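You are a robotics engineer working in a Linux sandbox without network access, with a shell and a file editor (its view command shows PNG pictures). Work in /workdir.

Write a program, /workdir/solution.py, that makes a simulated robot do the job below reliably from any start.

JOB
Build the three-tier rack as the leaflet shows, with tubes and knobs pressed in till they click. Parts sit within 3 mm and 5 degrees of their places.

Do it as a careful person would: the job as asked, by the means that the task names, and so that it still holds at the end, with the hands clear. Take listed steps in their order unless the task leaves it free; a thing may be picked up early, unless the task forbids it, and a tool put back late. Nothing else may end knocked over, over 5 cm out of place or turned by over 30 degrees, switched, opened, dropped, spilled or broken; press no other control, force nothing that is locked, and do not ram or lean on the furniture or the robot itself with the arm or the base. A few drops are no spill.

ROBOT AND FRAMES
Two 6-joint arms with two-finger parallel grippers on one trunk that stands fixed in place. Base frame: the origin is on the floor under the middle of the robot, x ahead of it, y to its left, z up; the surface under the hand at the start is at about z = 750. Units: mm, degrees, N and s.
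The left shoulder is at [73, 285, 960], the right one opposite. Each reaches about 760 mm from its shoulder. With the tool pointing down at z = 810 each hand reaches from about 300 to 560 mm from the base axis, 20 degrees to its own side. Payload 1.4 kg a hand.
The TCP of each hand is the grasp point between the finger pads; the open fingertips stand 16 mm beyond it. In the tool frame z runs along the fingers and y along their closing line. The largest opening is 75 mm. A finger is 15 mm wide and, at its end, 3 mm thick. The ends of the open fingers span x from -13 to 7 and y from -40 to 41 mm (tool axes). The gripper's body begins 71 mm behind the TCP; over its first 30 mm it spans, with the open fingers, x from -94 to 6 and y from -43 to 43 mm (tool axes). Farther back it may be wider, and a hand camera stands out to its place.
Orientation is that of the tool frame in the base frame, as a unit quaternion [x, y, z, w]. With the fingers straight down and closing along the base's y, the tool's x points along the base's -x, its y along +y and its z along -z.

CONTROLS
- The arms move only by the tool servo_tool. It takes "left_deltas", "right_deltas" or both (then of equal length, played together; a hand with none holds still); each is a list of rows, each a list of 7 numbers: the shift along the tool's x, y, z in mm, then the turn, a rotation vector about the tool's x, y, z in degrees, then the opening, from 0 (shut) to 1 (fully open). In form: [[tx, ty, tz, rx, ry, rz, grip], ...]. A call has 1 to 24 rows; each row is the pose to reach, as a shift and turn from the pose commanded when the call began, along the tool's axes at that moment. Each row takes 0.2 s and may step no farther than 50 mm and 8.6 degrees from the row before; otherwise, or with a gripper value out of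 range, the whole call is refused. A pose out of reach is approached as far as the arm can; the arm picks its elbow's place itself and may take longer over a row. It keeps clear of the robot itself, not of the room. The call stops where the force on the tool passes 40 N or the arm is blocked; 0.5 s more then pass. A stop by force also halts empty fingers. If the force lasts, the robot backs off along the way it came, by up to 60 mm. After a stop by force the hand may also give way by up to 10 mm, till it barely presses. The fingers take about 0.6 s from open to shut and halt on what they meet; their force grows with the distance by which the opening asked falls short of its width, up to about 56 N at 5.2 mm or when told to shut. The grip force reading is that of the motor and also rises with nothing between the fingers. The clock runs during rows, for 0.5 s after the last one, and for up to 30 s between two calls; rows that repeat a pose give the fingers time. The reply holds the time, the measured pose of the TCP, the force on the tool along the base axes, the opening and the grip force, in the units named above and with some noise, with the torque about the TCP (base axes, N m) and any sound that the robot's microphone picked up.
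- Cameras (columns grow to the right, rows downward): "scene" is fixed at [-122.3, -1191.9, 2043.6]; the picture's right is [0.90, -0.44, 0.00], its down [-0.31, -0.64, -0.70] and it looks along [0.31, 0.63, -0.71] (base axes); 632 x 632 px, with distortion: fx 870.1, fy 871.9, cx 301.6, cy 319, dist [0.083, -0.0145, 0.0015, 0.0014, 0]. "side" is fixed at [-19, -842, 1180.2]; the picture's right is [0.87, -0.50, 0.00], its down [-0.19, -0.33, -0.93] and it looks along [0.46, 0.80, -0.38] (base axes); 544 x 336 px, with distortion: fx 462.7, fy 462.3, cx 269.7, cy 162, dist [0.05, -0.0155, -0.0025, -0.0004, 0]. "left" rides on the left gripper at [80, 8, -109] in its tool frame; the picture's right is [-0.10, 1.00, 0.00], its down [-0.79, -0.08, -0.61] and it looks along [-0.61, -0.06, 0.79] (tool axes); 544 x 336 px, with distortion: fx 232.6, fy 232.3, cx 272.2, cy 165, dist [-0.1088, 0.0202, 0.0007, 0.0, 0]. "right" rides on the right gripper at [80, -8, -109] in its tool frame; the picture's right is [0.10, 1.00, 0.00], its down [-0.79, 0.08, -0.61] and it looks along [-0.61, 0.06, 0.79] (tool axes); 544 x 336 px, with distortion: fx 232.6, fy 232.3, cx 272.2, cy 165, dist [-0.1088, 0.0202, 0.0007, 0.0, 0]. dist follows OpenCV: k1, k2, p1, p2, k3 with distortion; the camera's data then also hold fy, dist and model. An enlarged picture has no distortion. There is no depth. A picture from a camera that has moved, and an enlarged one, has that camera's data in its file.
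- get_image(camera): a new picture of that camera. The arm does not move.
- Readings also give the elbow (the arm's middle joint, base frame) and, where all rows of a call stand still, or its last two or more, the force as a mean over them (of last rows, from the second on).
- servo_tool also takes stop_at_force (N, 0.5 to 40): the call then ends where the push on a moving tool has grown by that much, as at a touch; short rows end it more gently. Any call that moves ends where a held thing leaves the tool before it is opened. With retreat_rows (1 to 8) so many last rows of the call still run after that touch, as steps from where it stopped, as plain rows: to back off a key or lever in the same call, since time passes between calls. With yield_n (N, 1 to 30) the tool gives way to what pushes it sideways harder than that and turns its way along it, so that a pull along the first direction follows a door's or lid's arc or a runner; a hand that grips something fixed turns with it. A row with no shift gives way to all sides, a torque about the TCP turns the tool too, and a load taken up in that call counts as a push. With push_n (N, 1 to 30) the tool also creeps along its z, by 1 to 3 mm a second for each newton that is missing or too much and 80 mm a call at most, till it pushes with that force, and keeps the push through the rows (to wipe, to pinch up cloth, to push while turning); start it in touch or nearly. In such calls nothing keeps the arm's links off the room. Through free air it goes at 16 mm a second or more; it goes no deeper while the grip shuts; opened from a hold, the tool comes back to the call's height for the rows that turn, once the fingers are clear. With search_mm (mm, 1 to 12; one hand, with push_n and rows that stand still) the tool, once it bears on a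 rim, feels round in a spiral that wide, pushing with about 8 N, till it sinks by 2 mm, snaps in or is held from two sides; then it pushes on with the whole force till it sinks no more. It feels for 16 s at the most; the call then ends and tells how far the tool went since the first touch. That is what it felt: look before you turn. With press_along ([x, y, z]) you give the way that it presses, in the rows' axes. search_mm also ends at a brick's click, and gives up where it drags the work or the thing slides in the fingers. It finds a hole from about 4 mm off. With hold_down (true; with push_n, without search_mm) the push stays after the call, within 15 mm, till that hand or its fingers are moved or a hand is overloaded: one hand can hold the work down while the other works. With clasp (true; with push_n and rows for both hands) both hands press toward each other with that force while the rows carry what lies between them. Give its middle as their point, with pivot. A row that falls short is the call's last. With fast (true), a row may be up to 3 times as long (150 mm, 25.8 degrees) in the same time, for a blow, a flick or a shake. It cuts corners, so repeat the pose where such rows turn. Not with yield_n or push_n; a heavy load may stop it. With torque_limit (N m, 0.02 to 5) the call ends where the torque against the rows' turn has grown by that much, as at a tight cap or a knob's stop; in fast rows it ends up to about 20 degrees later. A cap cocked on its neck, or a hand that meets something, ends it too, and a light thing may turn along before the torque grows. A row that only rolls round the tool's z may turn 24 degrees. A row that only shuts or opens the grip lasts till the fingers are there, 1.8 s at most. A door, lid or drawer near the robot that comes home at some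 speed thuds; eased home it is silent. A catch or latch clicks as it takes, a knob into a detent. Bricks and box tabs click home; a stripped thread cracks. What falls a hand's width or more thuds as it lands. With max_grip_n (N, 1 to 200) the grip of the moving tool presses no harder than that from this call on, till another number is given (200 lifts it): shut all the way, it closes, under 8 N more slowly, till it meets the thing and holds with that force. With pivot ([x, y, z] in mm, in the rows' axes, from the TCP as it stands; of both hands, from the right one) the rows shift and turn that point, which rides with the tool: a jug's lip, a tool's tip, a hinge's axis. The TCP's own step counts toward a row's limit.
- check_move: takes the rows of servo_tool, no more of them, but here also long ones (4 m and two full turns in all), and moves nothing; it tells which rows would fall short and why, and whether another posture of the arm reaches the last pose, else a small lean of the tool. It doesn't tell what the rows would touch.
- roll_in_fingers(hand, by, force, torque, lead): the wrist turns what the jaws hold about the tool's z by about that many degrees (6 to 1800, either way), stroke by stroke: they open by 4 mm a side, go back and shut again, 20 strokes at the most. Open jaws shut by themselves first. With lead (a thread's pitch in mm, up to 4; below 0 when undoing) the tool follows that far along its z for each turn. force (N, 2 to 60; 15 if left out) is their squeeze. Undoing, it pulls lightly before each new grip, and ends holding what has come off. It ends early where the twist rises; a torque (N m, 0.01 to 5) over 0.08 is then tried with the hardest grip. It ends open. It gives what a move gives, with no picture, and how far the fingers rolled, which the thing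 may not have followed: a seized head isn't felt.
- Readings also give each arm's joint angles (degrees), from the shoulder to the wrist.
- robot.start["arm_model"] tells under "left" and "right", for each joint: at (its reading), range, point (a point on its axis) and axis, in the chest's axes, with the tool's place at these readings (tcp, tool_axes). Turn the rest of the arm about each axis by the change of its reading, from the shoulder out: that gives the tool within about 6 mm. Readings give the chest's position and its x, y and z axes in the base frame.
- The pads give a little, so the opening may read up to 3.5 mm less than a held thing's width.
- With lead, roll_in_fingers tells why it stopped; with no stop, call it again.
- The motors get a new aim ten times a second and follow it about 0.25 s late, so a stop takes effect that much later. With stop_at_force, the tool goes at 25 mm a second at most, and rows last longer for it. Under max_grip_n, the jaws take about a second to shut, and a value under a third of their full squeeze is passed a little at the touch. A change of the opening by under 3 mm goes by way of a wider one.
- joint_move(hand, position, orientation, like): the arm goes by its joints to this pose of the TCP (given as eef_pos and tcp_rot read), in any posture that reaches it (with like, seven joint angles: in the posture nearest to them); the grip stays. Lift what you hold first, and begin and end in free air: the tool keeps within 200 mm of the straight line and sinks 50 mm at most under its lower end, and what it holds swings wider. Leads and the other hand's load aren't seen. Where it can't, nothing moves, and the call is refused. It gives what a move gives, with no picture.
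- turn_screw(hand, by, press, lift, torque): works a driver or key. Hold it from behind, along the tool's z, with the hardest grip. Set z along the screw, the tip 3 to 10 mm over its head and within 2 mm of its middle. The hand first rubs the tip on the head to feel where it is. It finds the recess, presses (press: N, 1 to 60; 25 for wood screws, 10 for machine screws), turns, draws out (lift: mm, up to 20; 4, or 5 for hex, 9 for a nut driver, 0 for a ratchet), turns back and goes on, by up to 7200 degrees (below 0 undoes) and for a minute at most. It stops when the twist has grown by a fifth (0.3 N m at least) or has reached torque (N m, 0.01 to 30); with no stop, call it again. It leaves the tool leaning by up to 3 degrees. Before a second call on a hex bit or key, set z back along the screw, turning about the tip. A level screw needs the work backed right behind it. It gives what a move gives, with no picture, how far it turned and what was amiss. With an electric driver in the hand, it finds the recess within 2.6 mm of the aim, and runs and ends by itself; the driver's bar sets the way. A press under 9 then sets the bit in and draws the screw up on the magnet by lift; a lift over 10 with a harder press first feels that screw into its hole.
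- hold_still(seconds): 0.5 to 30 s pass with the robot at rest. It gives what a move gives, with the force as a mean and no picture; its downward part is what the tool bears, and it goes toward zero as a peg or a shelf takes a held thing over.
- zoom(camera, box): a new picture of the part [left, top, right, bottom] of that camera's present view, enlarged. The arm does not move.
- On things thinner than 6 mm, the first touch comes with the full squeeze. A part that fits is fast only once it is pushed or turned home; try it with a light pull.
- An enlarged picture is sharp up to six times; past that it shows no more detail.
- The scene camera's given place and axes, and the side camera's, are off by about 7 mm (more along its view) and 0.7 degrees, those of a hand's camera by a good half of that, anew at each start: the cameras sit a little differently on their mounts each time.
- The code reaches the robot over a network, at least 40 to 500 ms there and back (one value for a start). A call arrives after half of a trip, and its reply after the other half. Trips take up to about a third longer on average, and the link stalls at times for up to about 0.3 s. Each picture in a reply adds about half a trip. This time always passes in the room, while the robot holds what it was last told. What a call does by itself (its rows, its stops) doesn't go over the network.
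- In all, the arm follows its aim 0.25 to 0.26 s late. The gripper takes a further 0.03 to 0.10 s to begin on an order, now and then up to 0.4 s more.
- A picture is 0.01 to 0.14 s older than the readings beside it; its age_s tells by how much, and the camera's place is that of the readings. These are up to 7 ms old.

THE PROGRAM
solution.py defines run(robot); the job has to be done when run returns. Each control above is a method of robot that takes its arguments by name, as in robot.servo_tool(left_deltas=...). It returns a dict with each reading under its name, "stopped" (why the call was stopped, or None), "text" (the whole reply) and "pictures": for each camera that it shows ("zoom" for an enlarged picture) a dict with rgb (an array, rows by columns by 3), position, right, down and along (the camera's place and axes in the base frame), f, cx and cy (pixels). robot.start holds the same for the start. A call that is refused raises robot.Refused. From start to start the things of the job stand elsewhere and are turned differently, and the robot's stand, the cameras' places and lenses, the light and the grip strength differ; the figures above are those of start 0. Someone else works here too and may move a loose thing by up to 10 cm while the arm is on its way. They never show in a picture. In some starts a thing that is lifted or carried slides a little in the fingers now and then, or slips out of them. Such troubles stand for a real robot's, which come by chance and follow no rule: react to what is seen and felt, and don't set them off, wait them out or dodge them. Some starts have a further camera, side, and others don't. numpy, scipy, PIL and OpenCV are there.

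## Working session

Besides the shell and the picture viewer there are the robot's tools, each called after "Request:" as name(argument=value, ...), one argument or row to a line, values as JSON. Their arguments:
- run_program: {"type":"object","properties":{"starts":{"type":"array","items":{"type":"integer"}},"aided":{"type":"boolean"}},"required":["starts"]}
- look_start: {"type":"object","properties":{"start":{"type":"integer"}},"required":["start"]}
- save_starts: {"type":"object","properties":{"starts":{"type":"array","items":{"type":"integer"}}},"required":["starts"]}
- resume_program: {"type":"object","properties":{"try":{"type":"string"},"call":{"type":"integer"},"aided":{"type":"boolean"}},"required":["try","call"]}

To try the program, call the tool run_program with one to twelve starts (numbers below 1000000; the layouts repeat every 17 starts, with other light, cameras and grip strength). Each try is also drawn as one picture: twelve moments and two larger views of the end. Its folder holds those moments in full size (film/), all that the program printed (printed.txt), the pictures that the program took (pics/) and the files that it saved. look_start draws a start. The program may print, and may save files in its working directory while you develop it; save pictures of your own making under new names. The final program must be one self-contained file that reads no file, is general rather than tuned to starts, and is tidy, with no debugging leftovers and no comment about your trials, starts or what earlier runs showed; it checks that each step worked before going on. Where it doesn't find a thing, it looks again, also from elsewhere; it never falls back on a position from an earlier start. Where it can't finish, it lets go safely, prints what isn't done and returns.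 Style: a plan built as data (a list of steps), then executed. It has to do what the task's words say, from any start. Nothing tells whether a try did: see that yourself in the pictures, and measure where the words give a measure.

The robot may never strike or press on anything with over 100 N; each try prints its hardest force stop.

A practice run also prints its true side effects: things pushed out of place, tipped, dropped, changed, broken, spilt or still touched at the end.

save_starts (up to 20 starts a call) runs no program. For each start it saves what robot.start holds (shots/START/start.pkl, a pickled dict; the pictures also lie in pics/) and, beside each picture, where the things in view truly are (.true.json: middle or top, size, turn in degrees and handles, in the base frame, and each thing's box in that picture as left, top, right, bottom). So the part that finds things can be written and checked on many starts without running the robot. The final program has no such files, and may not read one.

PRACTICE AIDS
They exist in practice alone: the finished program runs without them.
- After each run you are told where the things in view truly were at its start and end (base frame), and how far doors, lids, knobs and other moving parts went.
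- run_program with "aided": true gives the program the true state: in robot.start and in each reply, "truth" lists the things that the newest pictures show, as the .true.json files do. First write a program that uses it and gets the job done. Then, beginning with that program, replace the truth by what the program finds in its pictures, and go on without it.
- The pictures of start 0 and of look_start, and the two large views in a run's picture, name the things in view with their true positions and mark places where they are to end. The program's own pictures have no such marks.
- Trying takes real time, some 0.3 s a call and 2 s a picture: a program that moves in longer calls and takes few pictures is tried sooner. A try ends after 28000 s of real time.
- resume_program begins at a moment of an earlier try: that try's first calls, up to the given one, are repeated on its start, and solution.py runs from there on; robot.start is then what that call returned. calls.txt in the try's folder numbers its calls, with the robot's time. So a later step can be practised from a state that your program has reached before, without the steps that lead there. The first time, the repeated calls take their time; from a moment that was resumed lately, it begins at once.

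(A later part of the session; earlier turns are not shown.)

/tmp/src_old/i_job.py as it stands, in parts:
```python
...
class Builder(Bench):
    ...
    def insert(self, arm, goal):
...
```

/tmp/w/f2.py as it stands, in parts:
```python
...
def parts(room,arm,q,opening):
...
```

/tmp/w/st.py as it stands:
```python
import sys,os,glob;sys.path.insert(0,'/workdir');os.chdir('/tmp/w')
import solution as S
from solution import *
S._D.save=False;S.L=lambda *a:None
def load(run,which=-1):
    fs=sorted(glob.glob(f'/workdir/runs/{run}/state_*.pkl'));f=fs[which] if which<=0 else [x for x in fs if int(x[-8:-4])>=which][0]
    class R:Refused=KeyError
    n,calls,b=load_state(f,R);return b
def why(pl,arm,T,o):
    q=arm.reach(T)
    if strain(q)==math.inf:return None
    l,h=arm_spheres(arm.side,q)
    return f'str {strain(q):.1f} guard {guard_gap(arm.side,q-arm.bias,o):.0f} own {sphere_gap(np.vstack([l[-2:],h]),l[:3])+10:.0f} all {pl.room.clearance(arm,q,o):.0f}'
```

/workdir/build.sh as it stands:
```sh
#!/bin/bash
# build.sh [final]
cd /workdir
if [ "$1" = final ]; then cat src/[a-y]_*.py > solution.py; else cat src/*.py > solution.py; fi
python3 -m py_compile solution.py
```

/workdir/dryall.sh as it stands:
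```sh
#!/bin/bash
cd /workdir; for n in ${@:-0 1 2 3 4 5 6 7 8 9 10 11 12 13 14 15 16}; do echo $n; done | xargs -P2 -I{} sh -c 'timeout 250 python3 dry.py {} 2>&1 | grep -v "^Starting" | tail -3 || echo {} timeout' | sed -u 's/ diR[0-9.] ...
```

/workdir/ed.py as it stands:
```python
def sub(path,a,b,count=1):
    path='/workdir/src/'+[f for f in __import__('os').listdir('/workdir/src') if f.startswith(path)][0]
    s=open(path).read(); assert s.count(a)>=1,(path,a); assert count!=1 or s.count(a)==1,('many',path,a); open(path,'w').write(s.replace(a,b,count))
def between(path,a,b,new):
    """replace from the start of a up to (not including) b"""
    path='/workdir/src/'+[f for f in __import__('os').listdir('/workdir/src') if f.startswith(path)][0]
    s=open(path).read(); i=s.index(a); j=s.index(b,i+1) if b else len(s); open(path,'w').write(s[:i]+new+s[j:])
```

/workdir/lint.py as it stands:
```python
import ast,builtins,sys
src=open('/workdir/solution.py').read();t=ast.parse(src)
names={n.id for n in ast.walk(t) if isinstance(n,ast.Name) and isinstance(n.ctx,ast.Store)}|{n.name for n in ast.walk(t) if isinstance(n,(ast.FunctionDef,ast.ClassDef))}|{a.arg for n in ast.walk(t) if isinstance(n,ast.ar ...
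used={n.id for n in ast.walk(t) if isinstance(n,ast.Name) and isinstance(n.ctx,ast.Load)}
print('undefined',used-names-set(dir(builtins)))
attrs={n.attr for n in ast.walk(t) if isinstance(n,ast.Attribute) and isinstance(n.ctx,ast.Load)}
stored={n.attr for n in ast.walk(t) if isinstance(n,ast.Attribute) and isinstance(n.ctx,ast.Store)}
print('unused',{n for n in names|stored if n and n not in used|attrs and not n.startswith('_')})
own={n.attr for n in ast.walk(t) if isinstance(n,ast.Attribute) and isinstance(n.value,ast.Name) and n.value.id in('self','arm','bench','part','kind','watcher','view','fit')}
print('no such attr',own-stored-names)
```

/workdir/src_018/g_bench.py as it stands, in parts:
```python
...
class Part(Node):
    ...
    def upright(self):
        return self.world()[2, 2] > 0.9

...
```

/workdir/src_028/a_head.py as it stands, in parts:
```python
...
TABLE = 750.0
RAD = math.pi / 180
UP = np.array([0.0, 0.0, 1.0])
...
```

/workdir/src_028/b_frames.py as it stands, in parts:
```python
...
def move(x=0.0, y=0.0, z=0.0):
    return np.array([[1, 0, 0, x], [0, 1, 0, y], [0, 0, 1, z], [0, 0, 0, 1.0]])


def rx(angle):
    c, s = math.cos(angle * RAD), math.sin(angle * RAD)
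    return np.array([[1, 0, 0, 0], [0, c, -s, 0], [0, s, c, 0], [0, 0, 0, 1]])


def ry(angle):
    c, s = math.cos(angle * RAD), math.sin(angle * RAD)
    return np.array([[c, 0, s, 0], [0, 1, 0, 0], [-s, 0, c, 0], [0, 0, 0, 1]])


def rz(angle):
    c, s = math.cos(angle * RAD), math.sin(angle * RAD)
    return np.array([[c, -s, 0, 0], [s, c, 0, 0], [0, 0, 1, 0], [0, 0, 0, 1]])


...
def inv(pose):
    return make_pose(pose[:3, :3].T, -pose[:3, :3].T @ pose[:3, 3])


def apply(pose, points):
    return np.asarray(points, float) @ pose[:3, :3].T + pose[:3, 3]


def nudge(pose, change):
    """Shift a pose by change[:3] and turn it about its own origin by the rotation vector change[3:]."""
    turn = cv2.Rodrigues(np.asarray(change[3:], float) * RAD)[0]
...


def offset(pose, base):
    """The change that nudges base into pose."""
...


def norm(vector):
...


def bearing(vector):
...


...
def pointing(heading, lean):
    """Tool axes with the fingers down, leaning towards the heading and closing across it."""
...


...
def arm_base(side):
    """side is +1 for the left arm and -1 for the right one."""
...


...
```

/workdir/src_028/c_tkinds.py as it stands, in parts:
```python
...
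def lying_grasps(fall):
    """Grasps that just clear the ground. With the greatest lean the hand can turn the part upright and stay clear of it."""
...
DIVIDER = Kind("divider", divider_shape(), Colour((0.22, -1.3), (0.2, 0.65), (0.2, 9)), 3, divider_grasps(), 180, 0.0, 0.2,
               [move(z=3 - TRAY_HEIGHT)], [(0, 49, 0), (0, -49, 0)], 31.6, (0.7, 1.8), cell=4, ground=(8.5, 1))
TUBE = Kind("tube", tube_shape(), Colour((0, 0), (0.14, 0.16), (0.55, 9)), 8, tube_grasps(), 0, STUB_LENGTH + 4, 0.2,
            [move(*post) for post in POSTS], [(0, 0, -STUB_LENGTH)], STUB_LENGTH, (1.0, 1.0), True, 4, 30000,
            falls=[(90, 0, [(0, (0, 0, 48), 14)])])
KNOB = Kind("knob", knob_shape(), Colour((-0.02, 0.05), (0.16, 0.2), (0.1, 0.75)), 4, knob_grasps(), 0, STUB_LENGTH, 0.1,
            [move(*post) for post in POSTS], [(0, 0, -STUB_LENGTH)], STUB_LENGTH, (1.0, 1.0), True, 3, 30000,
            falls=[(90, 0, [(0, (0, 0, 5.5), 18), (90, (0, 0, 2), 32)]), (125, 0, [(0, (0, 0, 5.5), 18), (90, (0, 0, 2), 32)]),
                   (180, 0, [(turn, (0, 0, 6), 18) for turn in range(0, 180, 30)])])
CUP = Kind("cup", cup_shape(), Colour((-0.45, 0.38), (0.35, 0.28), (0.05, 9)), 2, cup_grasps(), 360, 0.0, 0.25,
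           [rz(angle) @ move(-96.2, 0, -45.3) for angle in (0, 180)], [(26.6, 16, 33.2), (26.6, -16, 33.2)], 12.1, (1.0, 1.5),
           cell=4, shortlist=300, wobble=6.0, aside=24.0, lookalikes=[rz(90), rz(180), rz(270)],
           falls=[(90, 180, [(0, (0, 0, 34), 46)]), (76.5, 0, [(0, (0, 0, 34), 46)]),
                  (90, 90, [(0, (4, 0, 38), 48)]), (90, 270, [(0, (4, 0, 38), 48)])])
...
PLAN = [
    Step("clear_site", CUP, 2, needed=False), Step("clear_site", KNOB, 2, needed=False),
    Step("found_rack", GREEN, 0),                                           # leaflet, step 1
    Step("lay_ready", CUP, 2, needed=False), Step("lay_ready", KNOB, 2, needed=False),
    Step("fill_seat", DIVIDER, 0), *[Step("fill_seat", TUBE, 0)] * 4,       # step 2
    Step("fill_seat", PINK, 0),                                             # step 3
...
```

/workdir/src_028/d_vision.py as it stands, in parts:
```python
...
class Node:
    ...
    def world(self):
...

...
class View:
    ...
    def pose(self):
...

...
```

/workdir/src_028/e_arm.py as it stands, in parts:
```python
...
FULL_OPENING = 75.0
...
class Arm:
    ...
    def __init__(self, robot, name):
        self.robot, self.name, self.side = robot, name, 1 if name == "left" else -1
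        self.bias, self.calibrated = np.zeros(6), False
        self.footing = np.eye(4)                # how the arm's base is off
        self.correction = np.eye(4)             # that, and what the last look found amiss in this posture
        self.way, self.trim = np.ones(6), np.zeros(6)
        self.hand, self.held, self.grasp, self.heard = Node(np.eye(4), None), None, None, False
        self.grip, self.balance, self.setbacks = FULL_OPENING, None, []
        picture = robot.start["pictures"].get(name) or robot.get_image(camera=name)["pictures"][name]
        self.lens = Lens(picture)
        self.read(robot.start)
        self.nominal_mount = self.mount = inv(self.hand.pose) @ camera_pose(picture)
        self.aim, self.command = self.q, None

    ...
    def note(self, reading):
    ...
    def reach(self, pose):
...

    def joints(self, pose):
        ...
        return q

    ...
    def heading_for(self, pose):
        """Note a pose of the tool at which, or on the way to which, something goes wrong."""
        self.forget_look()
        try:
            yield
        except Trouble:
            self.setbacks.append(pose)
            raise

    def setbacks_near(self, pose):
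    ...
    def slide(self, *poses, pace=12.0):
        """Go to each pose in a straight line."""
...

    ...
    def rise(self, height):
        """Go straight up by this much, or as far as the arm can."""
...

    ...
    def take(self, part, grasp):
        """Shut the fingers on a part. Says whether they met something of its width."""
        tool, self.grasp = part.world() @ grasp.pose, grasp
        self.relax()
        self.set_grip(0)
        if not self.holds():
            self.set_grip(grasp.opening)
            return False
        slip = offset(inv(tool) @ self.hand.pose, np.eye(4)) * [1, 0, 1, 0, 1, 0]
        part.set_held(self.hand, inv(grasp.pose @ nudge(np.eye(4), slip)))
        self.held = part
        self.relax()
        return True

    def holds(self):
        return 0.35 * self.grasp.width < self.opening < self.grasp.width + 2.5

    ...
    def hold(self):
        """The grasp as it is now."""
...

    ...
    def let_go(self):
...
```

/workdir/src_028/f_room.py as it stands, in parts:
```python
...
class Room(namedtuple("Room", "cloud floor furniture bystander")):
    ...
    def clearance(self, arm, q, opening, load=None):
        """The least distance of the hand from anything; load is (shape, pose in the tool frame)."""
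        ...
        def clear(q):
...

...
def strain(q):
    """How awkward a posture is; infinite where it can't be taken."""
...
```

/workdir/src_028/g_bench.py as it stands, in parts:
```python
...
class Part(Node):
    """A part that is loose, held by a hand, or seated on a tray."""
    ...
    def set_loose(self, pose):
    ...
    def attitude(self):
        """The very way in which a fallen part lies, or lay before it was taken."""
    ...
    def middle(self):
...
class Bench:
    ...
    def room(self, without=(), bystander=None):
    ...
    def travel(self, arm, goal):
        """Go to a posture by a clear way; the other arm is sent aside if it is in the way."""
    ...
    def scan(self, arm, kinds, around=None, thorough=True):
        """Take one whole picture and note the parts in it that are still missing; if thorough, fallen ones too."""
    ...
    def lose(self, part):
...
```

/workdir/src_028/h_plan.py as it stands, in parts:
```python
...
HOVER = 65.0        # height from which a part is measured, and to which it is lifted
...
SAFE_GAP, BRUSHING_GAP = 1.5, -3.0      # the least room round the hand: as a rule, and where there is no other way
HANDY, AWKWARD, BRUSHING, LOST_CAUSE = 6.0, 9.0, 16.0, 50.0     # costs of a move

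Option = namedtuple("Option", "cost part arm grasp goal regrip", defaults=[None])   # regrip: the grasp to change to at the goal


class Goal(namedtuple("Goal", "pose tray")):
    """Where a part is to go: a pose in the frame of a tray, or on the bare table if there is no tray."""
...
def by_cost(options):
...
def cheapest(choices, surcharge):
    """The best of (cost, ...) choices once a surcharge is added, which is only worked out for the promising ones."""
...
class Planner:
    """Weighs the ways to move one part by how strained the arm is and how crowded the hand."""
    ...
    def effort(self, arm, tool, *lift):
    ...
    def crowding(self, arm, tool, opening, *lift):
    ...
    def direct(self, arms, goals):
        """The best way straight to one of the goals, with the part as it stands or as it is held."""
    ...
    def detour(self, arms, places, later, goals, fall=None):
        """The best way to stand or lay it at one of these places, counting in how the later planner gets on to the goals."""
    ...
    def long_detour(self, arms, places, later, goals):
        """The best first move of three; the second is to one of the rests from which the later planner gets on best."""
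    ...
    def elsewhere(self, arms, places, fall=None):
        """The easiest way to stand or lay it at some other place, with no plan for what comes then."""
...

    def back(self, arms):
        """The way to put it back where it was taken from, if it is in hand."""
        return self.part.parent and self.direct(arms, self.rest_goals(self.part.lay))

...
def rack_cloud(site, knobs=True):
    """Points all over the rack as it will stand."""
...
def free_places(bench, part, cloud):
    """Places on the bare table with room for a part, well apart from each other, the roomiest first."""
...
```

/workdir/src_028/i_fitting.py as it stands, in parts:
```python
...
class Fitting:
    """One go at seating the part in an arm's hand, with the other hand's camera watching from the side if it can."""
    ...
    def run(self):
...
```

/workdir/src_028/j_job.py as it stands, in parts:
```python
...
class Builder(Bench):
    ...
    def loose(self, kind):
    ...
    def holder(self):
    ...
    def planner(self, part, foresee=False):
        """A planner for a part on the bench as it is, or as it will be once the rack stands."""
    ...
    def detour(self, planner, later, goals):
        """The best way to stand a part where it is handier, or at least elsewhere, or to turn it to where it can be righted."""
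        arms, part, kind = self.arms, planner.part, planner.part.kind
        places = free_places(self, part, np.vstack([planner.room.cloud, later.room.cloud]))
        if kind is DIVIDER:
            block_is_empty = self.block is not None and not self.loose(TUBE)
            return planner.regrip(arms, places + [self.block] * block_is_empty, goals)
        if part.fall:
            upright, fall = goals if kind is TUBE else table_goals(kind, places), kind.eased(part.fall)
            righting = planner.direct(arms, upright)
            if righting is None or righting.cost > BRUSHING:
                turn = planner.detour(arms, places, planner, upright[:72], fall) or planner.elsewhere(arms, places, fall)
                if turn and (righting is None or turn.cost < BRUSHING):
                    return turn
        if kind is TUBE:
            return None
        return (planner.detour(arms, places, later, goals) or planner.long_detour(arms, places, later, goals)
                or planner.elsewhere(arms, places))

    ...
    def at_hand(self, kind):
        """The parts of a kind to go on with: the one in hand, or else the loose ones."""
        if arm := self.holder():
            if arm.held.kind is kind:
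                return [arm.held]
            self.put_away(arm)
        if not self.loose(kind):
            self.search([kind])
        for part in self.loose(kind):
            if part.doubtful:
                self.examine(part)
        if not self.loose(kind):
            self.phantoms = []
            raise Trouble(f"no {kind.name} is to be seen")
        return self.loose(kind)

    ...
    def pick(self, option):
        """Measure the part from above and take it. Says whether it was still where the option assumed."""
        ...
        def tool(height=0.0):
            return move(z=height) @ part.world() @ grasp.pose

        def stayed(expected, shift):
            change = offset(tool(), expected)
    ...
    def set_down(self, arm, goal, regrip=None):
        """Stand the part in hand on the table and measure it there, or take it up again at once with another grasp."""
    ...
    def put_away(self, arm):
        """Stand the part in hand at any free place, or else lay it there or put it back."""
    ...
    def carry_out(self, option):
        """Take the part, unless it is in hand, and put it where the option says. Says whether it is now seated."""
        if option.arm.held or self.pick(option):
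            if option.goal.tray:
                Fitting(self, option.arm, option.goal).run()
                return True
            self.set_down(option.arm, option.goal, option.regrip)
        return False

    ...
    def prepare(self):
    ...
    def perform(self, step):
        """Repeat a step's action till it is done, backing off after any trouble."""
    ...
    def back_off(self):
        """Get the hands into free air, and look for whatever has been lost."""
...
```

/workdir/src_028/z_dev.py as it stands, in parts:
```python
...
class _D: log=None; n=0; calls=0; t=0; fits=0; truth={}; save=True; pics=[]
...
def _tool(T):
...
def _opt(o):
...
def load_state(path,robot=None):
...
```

```bash
cd /tmp/w; cat > b2.py <<'E'
from st import *
import time
b=load('028_start102',802);S.L=lambda *a:0
k,=b.loose(KNOB)
for c in b.loose(CUP):b.parts.remove(c)
mode=sys.argv[1];kind=KNOB
if len(sys.argv)>2:
    b.parts.remove(k);kind=CUP;k=Part(CUP,np.eye(4));b.parts.append(k)
rng=np.random.default_rng(0);room=b.room([k]);tree=KDTree(rack_cloud(b.site)[:,:2]);room=room._replace(floor=TABLE-6)
def ok(arm,T,o,lift=(0,0,65),gap=1.5):
    for s in (0,1/3,1):
        q=arm.reach(move(*np.multiply(lift,s))@T)
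        if strain(q)==math.inf or room.clearance(arm,q,o)<gap:return False
    return True
def test():
    W=k.world();gs=lying_grasps(k.attitude());m=k.middle()
    if any(ok(a,W@g.pose,g.opening,gap=-3) for a in b.arms for g in gs):return '.'
    if mode=='g':
        for t,r in [(20,0),(-20,0),(0,10),(0,-10),(35,0),(-35,0),(20,10),(20,-10),(-20,10),(-20,-10)]:
            for a in b.arms:
                for g in gs:
                    T=W@g.pose;p=apply(T,np.array([0,0,10.]));T=move(*p)@rz(t)@move(*-p)@T@move(z=10)@rx(r)@move(z=-10)
                    if ok(a,move(z=abs(r)/5)@T,g.opening):return 'g'
    else:
        size=k.shape.radius;g0=tree.query(m[:2])[0]
        ds=[rz(t)[:3,0] for t in range(0,360,30)];ds=[d for d in ds if tree.query((m+60*d)[:2])[0]>g0+20]
        for d in ds:
            st=m-d*(size+8);st[2]=TABLE+4
            if tree.query(st[:2])[0]<6:continue
            for a in b.arms:
                h0=bearing(m-arm_base(a.side))
                for h,l,r in itertools.product((0,-30,30,-60,60),(12,30,45,-5),(0,-18,18)):
                    T=move(*st)@pointing(h0+h,l)@rx(r)@move(z=-16)
                    if ok(a,T,0) and ok(a,move(*d*60)@T,0):return 'p'
    return 'X'
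t=time.time()
for x in range(540,170,-25):
    row=''
    for y in range(190,-230,-25):
        k.set_loose(move(x,y,TABLE)@rz(rng.uniform(0,360))@kind.falls[0].pose)
        l=np.abs(apply(inv(b.site),k.middle()))
        row+=(' #' if (l[0]<80 and l[1]<50) or tree.query(apply(k.world(),k.shape.cloud)[:,:2])[0].min()<3 else ' '+test())
    print(x,row,flush=True)
print(time.time()-t)
E
(timeout 500 python3 b2.py g > g.txt 2>&1) & (timeout 500 python3 b2.py p > p.txt 2>&1); wait; paste g.txt p.txt
```

```text
540  . . . . . . . . . g . . . . . . .	540  . . . . . . . . . p . . . . . . .
515  . . . . . . . . . . . . . . . . .	515  . . . . . . . . . . . . . . . . .
490  . . . . . . . . . g g g . . . . .	490  . . . . . . . . . p p p . . . . .
465  . . . . . . . . X # g . . . . . .	465  . . . . . . . . p # p . . . . . .
440  . . . . . . . . # # X X . . . . .	440  . . . . . . . . # # X X . . . . .
415  . . . . . . . # # # # # # . . . .	415  . . . . . . . # # # # # # . . . .
390  . . . . . . g # # # # # # . . . .	390  . . . . . . p # # # # # # . . . .
365  . . . . . . # # # # # # # . . . .	365  . . . . . . # # # # # # # . . . .
340  . . . . . # # # # # # # . . . . .	340  . . . . . # # # # # # # . . . . .
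315  . . . . . # # # # # # # g . . . .	315  . . . . . # # # # # # # X . . . .
290  . . . . g # # # # # # . g . . . .	290  . . . . p # # # # # # . p . . . .
265  . . . . . # # # # # X . . . . . .	265  . . . . . # # # # # X . . . . . .
240  . . . g . X X # # # X X g . . . .	240  . . . p . X X # # # X X p . . . .
215  . . . g . X X X X X X X . . . . g	215  . . . p . X X X X X X X . . . . p
190  . . g X X X X X X X X X X g . . g	190  . . X p X X X X X X X X X X . . X
19.274014711380005	36.31629920005798
```

```bash
cd /tmp/w; cat > b3.py <<'E'
from st import *
import time,collections
b=load('028_start102',802);S.L=lambda *a:0
k,=b.loose(KNOB)
for c in b.loose(CUP):b.parts.remove(c)
kind=globals()[sys.argv[1]];b.parts.remove(k);k=Part(kind,np.eye(4));b.parts.append(k)
rng=np.random.default_rng(0);room=b.room([k]);tree=KDTree(rack_cloud(b.site)[:,:2]);room=room._replace(floor=TABLE-6)
def ok(arm,T,o,lift=(0,0,65),gap=-3):
    for s in (0,1/3,1):
        q=arm.reach(move(*np.multiply(lift,s))@T)
        if strain(q)==math.inf or room.clearance(arm,q,o)<gap:return False
    return True
def var(t,r):
    W=k.world()
    for a in b.arms:
        for g in gs:
            T=W@g.pose;p=apply(T,np.array([0,0,10.]));h=bearing(np.cross(T[:3,1],UP))
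            T=move(*p)@move(z=abs(r)*RAD*g.opening/2)@rz(t*600/g.width)@rz(h)@rx(r)@rz(-h)@move(*-p)@T
            if ok(a,T,g.opening):return True
C=collections.Counter();n=0
while n<150:
    x,y=rng.uniform((250,-220),(540,200))
    k.set_loose(move(x,y,TABLE)@rz(rng.uniform(0,360))@kind.falls[rng.integers(len(kind.falls)) if kind is CUP else 0].pose)
    l=np.abs(apply(inv(b.site),k.middle()));d=tree.query(apply(k.world(),k.shape.cloud)[:,:2])[0].min()
    if (l[0]<80 and l[1]<50) or not 3<d<50:continue
    n+=1;gs=lying_grasps(k.attitude())
    if var(0,0):C['plain']+=1;continue
    s=any(var(t,0) for t in(.5,-.5,1,-1));r=var(0,10) or var(0,-10);both=s or r or any(var(t,q) for t in(.5,-.5,1,-1) for q in (10,-10));r2=both or any(var(t,q) for t in(0,.5,-.5,1,-1) for q in (20,-20))
    C['skew']+=bool(s);C['roll']+=bool(r);C['both']+=bool(both);C['roll20']+=bool(r2);C['hard']+=1
print(kind.name,dict(C))
E
(timeout 500 python3 b3.py KNOB) & (timeout 500 python3 b3.py CUP); wait
```

```text
cup {'skew': 15, 'roll': 18, 'both': 38, 'roll20': 52, 'hard': 59, 'plain': 91}
knob {'plain': 96, 'skew': 36, 'roll': 35, 'both': 44, 'roll20': 52, 'hard': 54}
```

```bash
cd /workdir; sed -n 1,72p src/b_frames.py | grep -n "def nudge" -A8; cat > /tmp/w/p4.py <<'E'
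import sys;sys.path.insert(0,'/workdir')
from ed import *
sub('h_','''Option = namedtuple("Option", "cost part arm grasp goal regrip", defaults=[None])   # regrip: the grasp to change to at the goal
''','''# A move. regrip: the grasp to change to at the goal; skew: how the tool is off the grasp till the fingers shut.
Option = namedtuple("Option", "cost part arm grasp goal regrip skew", defaults=[None, np.eye(4)])
''')
sub('h_','''    def back(self, arms):''','''    def askew(self, arms):
        """The best way merely to take it out of a tight spot, with the hand turned or tilted sideways."""
        part, choices = self.part, []
        for (arm, grasp), turn, tilt in itertools.product([] if part.parent else self.holds(arms), SKEWS, SKEWS):
            square = part.world() @ grasp.pose
            most_turn, most_tilt = (14, 18) if part.kind.period else (28, 10)
            sag = abs(tilt) * most_tilt * RAD * grasp.opening / 2
            twist = turn * most_turn * UP + tilt * most_tilt * np.cross(square[:3, 1], UP)
            tool = nudge(square @ move(z=10), [0, 0, sag * bool(part.fall), *twist]) @ move(z=-10)
            choices.append((grasp.cost + 2 * (turn ** 2 + tilt ** 2) + self.effort(arm, tool, 0, 0, HOVER), arm, grasp, tool))
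        if best := cheapest(choices, lambda arm, grasp, tool: self.crowding(arm, tool, grasp.opening, 0, 0, HOVER)):
            cost, arm, grasp, tool = best
            return Option(cost + LOST_CAUSE, part, arm, grasp, None, skew=inv(part.world() @ grasp.pose) @ tool)

    def back(self, arms):''')
sub('h_','''HANDY, AWKWARD,''','''SKEWS = (0, 0.5, -0.5, 1, -1)
HANDY, AWKWARD,''')
sub('j_','''        if kind is TUBE:
            return None
        return (planner.detour(arms, places, later, goals) or planner.long_detour(arms, places, later, goals)
                or planner.elsewhere(arms, places))''','''        if kind is TUBE:
            return part.fall and planner.askew(arms)
        return (planner.detour(arms, places, later, goals) or planner.long_detour(arms, places, later, goals)
                or planner.elsewhere(arms, places) or planner.askew(arms))''')
sub('j_','''            return move(z=height) @ part.world() @ grasp.pose

        def stayed''','''            return move(z=height) @ part.world() @ grasp.pose @ option.skew

        def stayed''')
sub('j_','''        """Take the part, unless it is in hand, and put it where the option says. Says whether it is now seated."""
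        if option.arm.held or self.pick(option):''','''        """Take the part, unless it is in hand, and put it at the goal, if there is one. Says whether it is now seated."""
        if (option.arm.held or self.pick(option)) and option.goal:''')
sub('z_','''place {_tool(o.goal.world()@o.grasp.pose)} {"seat" if o.goal.tray else "TABLE"}\'''','''\'+(f'place {_tool(o.goal.world()@o.grasp.pose)} {"seat" if o.goal.tray else "TABLE"}' if o.goal else f'ASKEW {offset(o.skew,np.eye(4))}')''')
E
python3 /tmp/w/p4.py; ./build.sh; cat dry2.py
```

```text
36:def nudge(pose, change):
37-    """Shift a pose by change[:3] and turn it about its own origin by the rotation vector change[3:]."""
38-    turn = cv2.Rodrigues(np.asarray(change[3:], float) * RAD)[0]
39-    return make_pose(turn @ pose[:3, :3], pose[:3, 3] + change[:3])
40-
41-
42-def offset(pose, base):
43-    """The change that nudges base into pose."""
44-    turn = Rotation.from_matrix(pose[:3, :3] @ base[:3, :3].T).as_rotvec(degrees=True)
"""dry2.py: fallen parts in the kinematic dry run"""
from dry import *
def case(n,kind,pose,upto):
    LOG.clear();t=time.time();b=make(n,0);S._D.n=-1;res='ok'
    b.site=choose_site(b,b.loose(GREEN)[0])
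    for step in PLAN[:upto]:
        if step.needed:b.perform(step)
    keep=pickle.dumps(0)
    for p in b.loose(kind)[1:]:b.parts.remove(p)
    p=b.loose(kind)[0];p.set_loose(pose);LOG.clear()
    try:b.perform(PLAN[upto])
    except (Trouble,SystemExit) as e:res='FAIL '+str(e)
    print(n,kind.name,res,f'{time.time()-t:.0f}s');[print('  ',l[:170]) for l in LOG if l.startswith(('PICK','TROUBLE'))]
S.rack=None
w=sys.argv[1]
if w=='a':
    case(6,KNOB,move(604,-90,750)@rz(-164)@laid(KNOB.shape,ry(125)),18)
    case(6,KNOB,move(350,-350,750)@KNOB.falls[2].pose,18)
if w=='b':
    case(0,CUP,move(480,-60,750)@rz(40)@CUP.falls[2].pose,22)
    case(0,TUBE,move(480,-60,750)@rz(40)@TUBE.falls[0].pose,6)
```

```bash
cd /tmp/w; cat > d5.py <<'E'
import sys;sys.path.insert(0,'/workdir')
from dry import *
class R:Refused=KeyError
S.print=lambda *a:0
def fresh():
    n,c,b=load_state('/workdir/runs/028_start102/state_0802.pkl',R);S._D.n=n
    for a in b.arms:a.bias=np.zeros(6);a.note(a.q);a.aim=a.command=a.q
    b.loose(KNOB)[0].doubtful=False
    return b
def go(b,step,label):
    LOG.clear();t=time.time();res='ok'
    try:b.perform(step)
    except (Trouble,SystemExit) as e:res='FAIL'
    print(label,res,f'{time.time()-t:.0f}s',''.join('A' if 'ASKEW' in l else 'T' if 'TABLE' in l else 'S' if l.startswith('PICK') else '!' for l in LOG if l.startswith(('PICK','TROUBLE'))),flush=True)
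kind=globals()[sys.argv[1]];rng=np.random.default_rng(1)
if kind is KNOB:
    b=fresh();go(b,PLAN[21],'real');[print('  ',l[:170]) for l in LOG if l.startswith(('PICK','TROUBLE','travel'))]
n=0;t0=time.time()
while time.time()-t0<200:
    b=fresh();tree=KDTree(rack_cloud(b.site)[:,:2])
    if kind is CUP:b.parts.remove(b.loose(KNOB)[0]);b.parts.remove(b.loose(CUP)[1])
    k=b.loose(kind)[0];x,y=rng.uniform((250,-220),(540,200));f=rng.integers(-2,len(kind.falls)) if kind is CUP else rng.integers(-1,2)
    k.set_loose(move(x,y,TABLE)@rz(rng.uniform(0,360))@(kind.falls[f].pose if f>=0 else move(z=kind.stand)))
    l=np.abs(apply(inv(b.site),k.middle()));d=tree.query(apply(k.world(),k.shape.cloud)[:,:2])[0].min()
    if (l[0]<80 and l[1]<50) or not 3<d<35:continue
    pl=b.planner(k)
    if any(pl.crowding(a,k.world()@g.pose,g.opening,0,0,HOVER)<math.inf for a,g in pl.holds(b.arms)):continue
    go(b,PLAN[21 if kind is KNOB else 22],f'{kind.name} {f} {x:.0f} {y:.0f} d{d:.0f}')
E
(timeout 400 python3 d5.py KNOB > k.txt 2>&1) & (timeout 400 python3 d5.py CUP > c.txt 2>&1); wait; head -32 k.txt; head -20 c.txt
```

```text
real ok 41s ATS
   PICK knob at [ 437.9 -113.2  755.2] right cost 61.1 pick [ 435.3 -118.3  763.9] hd 62 lean 45 ASKEW [-2.3 -1.2 -2.3 -7.1 -0.   7.1]
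   travel right [ 436.3 -118.8  832.1] hd 52 lean 46 miss [ 0.  0.  0.]
   travel right [544.4 -67.1 835.1] hd 139 lean 49 miss [ 0.  0.  0.]
   PICK knob at [545. -60. 755.] left cost 9.4 pick [539.  -49.7 763.9] hd -60 lean 45 place [ 354.5  367.3  778.4] hd -60 lean 45 TABLE
   travel right [ 298.7 -371.5 1000.2] hd -15 lean 25 miss [ 0.  0.  0.]
   travel left [539.  -49.7 828.9] hd -60 lean 45 miss [ 0.  0.  0.]
   travel left [ 354.5  367.3  843.4] hd -60 lean 45 miss [ 0.  0.  0.]
   PICK knob at [ 350.   375.   762.5] left cost 3.5 pick [ 346.7  373.8  780.7] hd 20 lean 26 place [ 244.3   -9.  1042.6] hd -50 lean 26 seat
   travel left [ 346.7  373.8  845.7] hd 20 lean 26 miss [ 0.  0.  0.]
   travel left [ 244.2   -8.9 1081.6] hd -50 lean 26 miss [ 0.  0.  0.]
   travel right [ 169.2 -128.7 1147.8] hd 57 lean 46 miss [ 0.  0.  0.]
knob 1 460 7 d20 ok 43s ATS
knob 1 473 1 d26 FAIL 158s A!!!!!!!
cup 1 360 85 d20 ok 16s ATS
cup 3 473 1 d11 ok 16s ATS
cup 0 333 94 d15 ok 17s ATS
cup 1 504 -44 d26 ok 17s ATS
cup 0 486 -24 d16 ok 16s AS
cup 1 256 -99 d24 ok 17s ATS
cup 0 449 -82 d13 FAIL 12s !
cup 3 479 -9 d11 FAIL 12s !
cup 2 478 -69 d14 FAIL 12s !
cup -2 498 -38 d29 ok 14s A
cup 0 425 49 d21 ok 15s ATS
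cup 2 482 -52 d17 FAIL 12s !
cup 3 253 -83 d18 ok 16s ATS
cup 3 351 -140 d17 ok 15s ATS
```

```bash
cd /tmp/w; sed -e '/^kind=globals/,$d' d5.py > d6.py; cat >> d6.py <<'E'
rng=np.random.default_rng(1);kind=KNOB
b=fresh();tree=KDTree(rack_cloud(b.site)[:,:2]);k=b.loose(kind)[0]
while True:
    x,y=rng.uniform((250,-220),(540,200));f=rng.integers(-1,2)
    k.set_loose(move(x,y,TABLE)@rz(rng.uniform(0,360))@(kind.falls[f].pose if f>=0 else move(z=kind.stand)))
    if abs(x-473)<1 and abs(y-1)<1:break
pl=b.planner(k);o=pl.askew(b.arms);print(S._opt(o));b.carry_out(o)
pl=b.planner(k);places=free_places(b,k,pl.room.cloud);print(len(places),k.fall is KNOB.falls[1],offset(o.arm.hold().pose,o.grasp.pose))
for f in (0,1):
    t=time.time();o=pl.elsewhere(b.arms,places,KNOB.falls[f]);print(f,o and S._opt(o),time.time()-t)
E
python3 d6.py | cut -c1-200
```

```text
knob at [ 472.9    0.8  763.9] left cost 57.8 pick [ 469.9    1.4  767.8] hd -13 lean 45 ASKEW [-2.9  4.5 -1.3 26.9 -0.  12.7]
79 True [-3.   0.  -0.8  0.   0.   0. ]
0 None 0.0402679443359375
1 knob at [ 473.     3.2  829.1] left cost 50.5 pick [ 472.     5.6  835.7] hd -31 lean 48 place [ 498.3   46.   770.7] hd -30 lean 45 TABLE 0.08668112754821777
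```

```bash
cd /workdir; cat > /tmp/w/p5.py <<'E'
import sys;sys.path.insert(0,'/workdir')
from ed import *
sub('j_','''                turn = planner.detour(arms, places, planner, upright[:72], fall) or planner.elsewhere(arms, places, fall)
''','''                turn = (planner.detour(arms, places, planner, upright[:72], fall) or planner.elsewhere(arms, places, fall)
                        or planner.elsewhere(arms, places, part.fall))
''')
E
python3 /tmp/w/p5.py; ./build.sh; cat > x4.py <<'E'
def exp(R):
    G=Planner.askew.__globals__
    b=Builder(R);b.prepare();_D.n=0
    def places(p):return free_places(b,p,b.room([p]).cloud)
    def topple(kind,tilt,h):
        o=by_cost(b.planner(p).direct(b.arms,[Goal(move(*pl)@move(z=h)@rz(a)@ry(tilt)@rz(r),None) for pl in places(p)[:6] for a in range(0,360,30) for r in (0,90,180,270)]) for p in b.loose(kind))
        while not b.pick(o):pass
        arm,p=o.arm,o.part;T=o.goal.pose@inv(p.pose)
        b.travel(arm,arm.joints(move(z=HOVER)@T));arm.slide(T);arm.let_go();arm.rise(HOVER)
        b.lose(p);before=list(b.parts);b.scan(arm,[kind],p.middle());b.back_off()
        p,=[q for q in b.parts if q not in before];b.at_hand(kind);print(kind.name,'fall',p.fall and round(p.fall.pose[2,2],2),p.middle());return p
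    def trial(p,skews):
        G['SKEWS']=skews
        for k in range(3):
            try:
                b.back_off();p=min(b.at_hand(p.kind),key=lambda q:norm(q.middle()-p.middle()))
                o=b.planner(p).askew(b.arms);b.carry_out(o)
                if not o.arm.held:continue
                print(p.kind.name,skews,'held',f'{o.arm.opening:.1f}',offset(o.skew,np.eye(4))[3:],'inhand',offset(inv(p.pose),o.grasp.pose))
                o=b.planner(p).elsewhere(b.arms,places(p),p.fall);b.carry_out(o);break
            except Trouble as e:print('T',e)
        return min(b.at_hand(p.kind),key=lambda q:norm(q.middle()-p.middle()))
    try:
        p=topple(KNOB,35,22)
        for s in ((1,),(-1,),(0.5,)):p=trial(p,s)
        p=min(b.loose(CUP),key=lambda q:norm(q.middle()[:2]-(400,0)))
        for s in ((1,),(-1,)):p=trial(p,s)
        p=topple(CUP,-58,24)
        for s in ((1,),(-1,)):p=trial(p,s)
    except Exception:print(_tb.format_exc()[-500:])
E
echo "exp='/workdir/x4.py'" > dev.cfg
```

```text
(no output)
```

Request:
run_program(
  starts=[3],
)

```text
start 3: the program ran to its end; ended at 472 s after 310 calls; force stops 0; side effects: none; picture: runs/029_start3/film.png
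truly, at the start (base frame, mm): green bottom tray middle [400.0, -97.0, 773.0], turned -80.0 degrees; pink middle tray middle [546.0, 224.0, 777.0], turned -94.0 degrees; cream top tray middle [406.0, 235.0, 777.0], turned -94.0 degrees; hanging cup middle [306.0, 216.0, 782.0], turned -6.0 degrees; hanging cup middle [464.0, 61.0, 774.0], turned 147.0 degrees; tray divider middle [345.0, -280.0, 781.0], turned -90.0 degrees; tray divider middle [345.0, -350.0, 781.0], turned -90.0 degrees; tray divider middle [345.0, -420.0, 781.0], turned -90.0 degrees; rack tube middle [560.0, -266.0, 808.0], turned 90.0 degrees; rack tube middle [560.0, -322.0, 808.0], turned 90.0 degrees; rack tube middle [560.0, -378.0, 808.0], turned 90.0 degrees; rack tube middle [560.0, -434.0, 808.0], turned 90.0 degrees; rack tube middle [505.0, -266.0, 808.0], turned 90.0 degrees; rack tube middle [505.0, -322.0, 808.0], turned 90.0 degrees; rack tube middle [505.0, -378.0, 808.0], turned 90.0 degrees; rack tube middle [505.0, -434.0, 808.0], turned 90.0 degrees
truly, at the end (base frame, mm): green bottom tray middle [400.0, -97.0, 773.0], turned -80.0 degrees; pink middle tray middle [546.0, 224.0, 777.0], turned -94.0 degrees; cream top tray middle [406.0, 235.0, 777.0], turned -94.0 degrees; hanging cup middle [306.0, 216.0, 782.0], turned -6.0 degrees; hanging cup middle [260.0, 33.0, 773.0], turned -62.0 degrees; tray divider middle [345.0, -280.0, 781.0], turned -90.0 degrees; tray divider middle [345.0, -350.0, 781.0], turned -90.0 degrees; tray divider middle [345.0, -420.0, 781.0], turned -90.0 degrees; rack tube middle [560.0, -266.0, 808.0], turned 90.0 degrees; rack tube middle [560.0, -322.0, 808.0], turned 90.0 degrees; rack tube middle [560.0, -378.0, 808.0], turned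 90.0 degrees; rack tube middle [560.0, -434.0, 808.0], turned 90.0 degrees; rack tube middle [505.0, -266.0, 808.0], turned 90.0 degrees; rack tube middle [505.0, -322.0, 808.0], turned 90.0 degrees; rack tube middle [505.0, -378.0, 808.0], turned 90.0 degrees; rack tube middle [505.0, -434.0, 808.0], turned 90.0 degrees
knob fall 0.0 [ 292.7    3.   757.1]
knob (1,) held 19.7 [-19.4  -0.  -22.6] inhand [-5.6  1.8  4.2 -0.3  5.3  0.9]
knob (-1,) held 19.9 [ 23.    0.   18.9] inhand [ 2.5  1.  -9.7  3.7 17.8  0.9]
knob (0.5,) held 16.7 [ -9.7  -0.  -11.3] inhand [ 0.8 -0.1 -0.9  0.2 -0.6 -0. ]
cup (1,) held 2.0 [-20.7  -0.1  -9.7] inhand [ 0.2 -1.4 -1.4  1.9  0.2 -0.1]
cup (-1,) held 2.1 [21.8 -0.1  6.7] inhand [ 0.2 -0.4  0.6  3.8  0.1 -0.3]
cup fall None [ 315.3   82.3  782. ]
cup (1,) held 45.9 [-22.1   1.   -5.5] inhand [-4.2  0.3 -1.8 -6.4 -5.1 -3. ]
T the cup is not between the fingers
```

```bash
cd /workdir; echo "stop=99" > dev.cfg; cat > /tmp/w/p6.py <<'E'
import sys;sys.path.insert(0,'/workdir')
from ed import *
sub('j_','''        """Take the part, unless it is in hand, and put it at the goal, if there is one. Says whether it is now seated."""
        if (option.arm.held or self.pick(option)) and option.goal:
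            if option.goal.tray:
                Fitting(self, option.arm, option.goal).run()
                return True
            self.set_down(option.arm, option.goal, option.regrip)
        return False
''','''        """Take the part, unless it is in hand, and put it at the goal or else anywhere. Says whether it is now seated."""
        if option.arm.held or self.pick(option):
            if option.goal is None:
                self.put_away(option.arm)
            elif option.goal.tray is None:
                self.set_down(option.arm, option.goal, option.regrip)
            else:
                Fitting(self, option.arm, option.goal).run()
                return True
        return False
''')
sub('j_','''        """The parts of a kind to go on with: the one in hand, or else the loose ones."""
        if arm := self.holder():
            if arm.held.kind is kind:
                return [arm.held]
            self.put_away(arm)
''','''        """The parts of a kind to go on with: the one in hand, unless this hold keeps failing, or else the loose ones."""
        if arm := self.holder():
            if arm.held.kind is kind and (arm.failures < 3 or kind in (TUBE, DIVIDER)):     # these can't stand alone
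                return [arm.held]
            arm.failures = 0
            self.put_away(arm)
''')
sub('e_','''        self.grip, self.balance, self.setbacks = FULL_OPENING, None, []
''','''        self.grip, self.balance = FULL_OPENING, None
        self.setbacks, self.failures = [], 0    # where things went wrong, and how often with the present hold
''')
sub('e_','''            self.setbacks.append(pose)
''','''            self.setbacks.append(pose)
            self.failures += 1
''')
sub('e_','''        self.held = part
''','''        self.held, self.failures = part, 0
''')
sub('e_','self.grasp.width + 2.5','self.grasp.width + 3.5')
sub('h_','(14, 18) if part.kind.period else (28, 10)','(14, 18) if part.kind.period else (26, 10)')
E
python3 /tmp/w/p6.py; ./build.sh; cd /tmp/w; sed -i 's/a.bias=np.zeros(6);/a.bias=np.zeros(6);a.failures=0;/; s/t0<200/t0<120/' d5.py; (timeout 400 python3 d5.py KNOB > k.txt 2>&1) & (timeout 400 python3 d5.py CUP > c.txt 2>&1); wait; grep -v travel k.txt | head -12; head -20 c.txt
```

```text
real ok 43s ATTS
   PICK knob at [ 437.9 -113.2  755.2] right cost 61.1 pick [ 435.3 -118.3  763.9] hd 62 lean 45 ASKEW [-2.3 -1.2 -2.3 -7.1 -0.   7.1]
   PICK knob at [ 500.1 -149.9  760.9] right cost 23.5 pick [ 500.  -150.   766.8] hd 30 lean 21 place [544.7 -63.2 764. ] hd 140 lean 50 TABLE
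   PICK knob at [545. -60. 755.] left cost 9.4 pick [539.  -49.7 763.9] hd -60 lean 45 place [ 354.5  367.3  778.4] hd -60 lean 45 TABLE
   PICK knob at [ 350.   375.   762.5] left cost 3.5 pick [ 346.7  373.8  780.7] hd 20 lean 26 place [ 244.3   -9.  1042.6] hd -50 lean 26 seat
knob 1 460 7 d20 ok 44s ATTS
knob 1 473 1 d26 ok 41s ATTS
knob 1 286 88 d9 ok 44s ATTS
cup 1 360 85 d20 ok 14s ATS
cup 3 473 1 d11 ok 16s ATTS
cup 0 333 94 d15 ok 16s ATS
cup 1 504 -44 d26 ok 16s ATTS
cup 0 486 -24 d16 ok 12s AS
cup 1 256 -99 d24 ok 19s ATTS
cup 0 449 -82 d13 FAIL 12s !
cup 3 479 -9 d11 FAIL 12s !
cup 2 478 -69 d14 FAIL 13s !
```

```bash
cd /workdir; cat dev.cfg; ./build.sh; python3 lint.py | head -3; timeout 200 ./dryall.sh 3 8 | cut -c1-120; rm -rf src_030; cp -r src src_030
```

```text
stop=99
undefined set()
unused {'persistent_load', 'pics', 'glob', 'persistent_id', 'lay_ready', 'found_rack', 'fill_seat', 'clear_site'}
no such attr set()
3 ok step 24 56s sim 797s site [340. -10.] -45 noview [] grL0.9* cuL0.8* cuL5.1* piL1.8 crL2.2 diR0.4 knR4.1 knR5.4 knR4
8 ok step 24 74s sim 842s site [ 340.   20.] -45 noview [] cuL1.5* knL2.3* grL0.9* cuL6.2* piL1.9 crL2.2 diR5.5* knL4.2 
```

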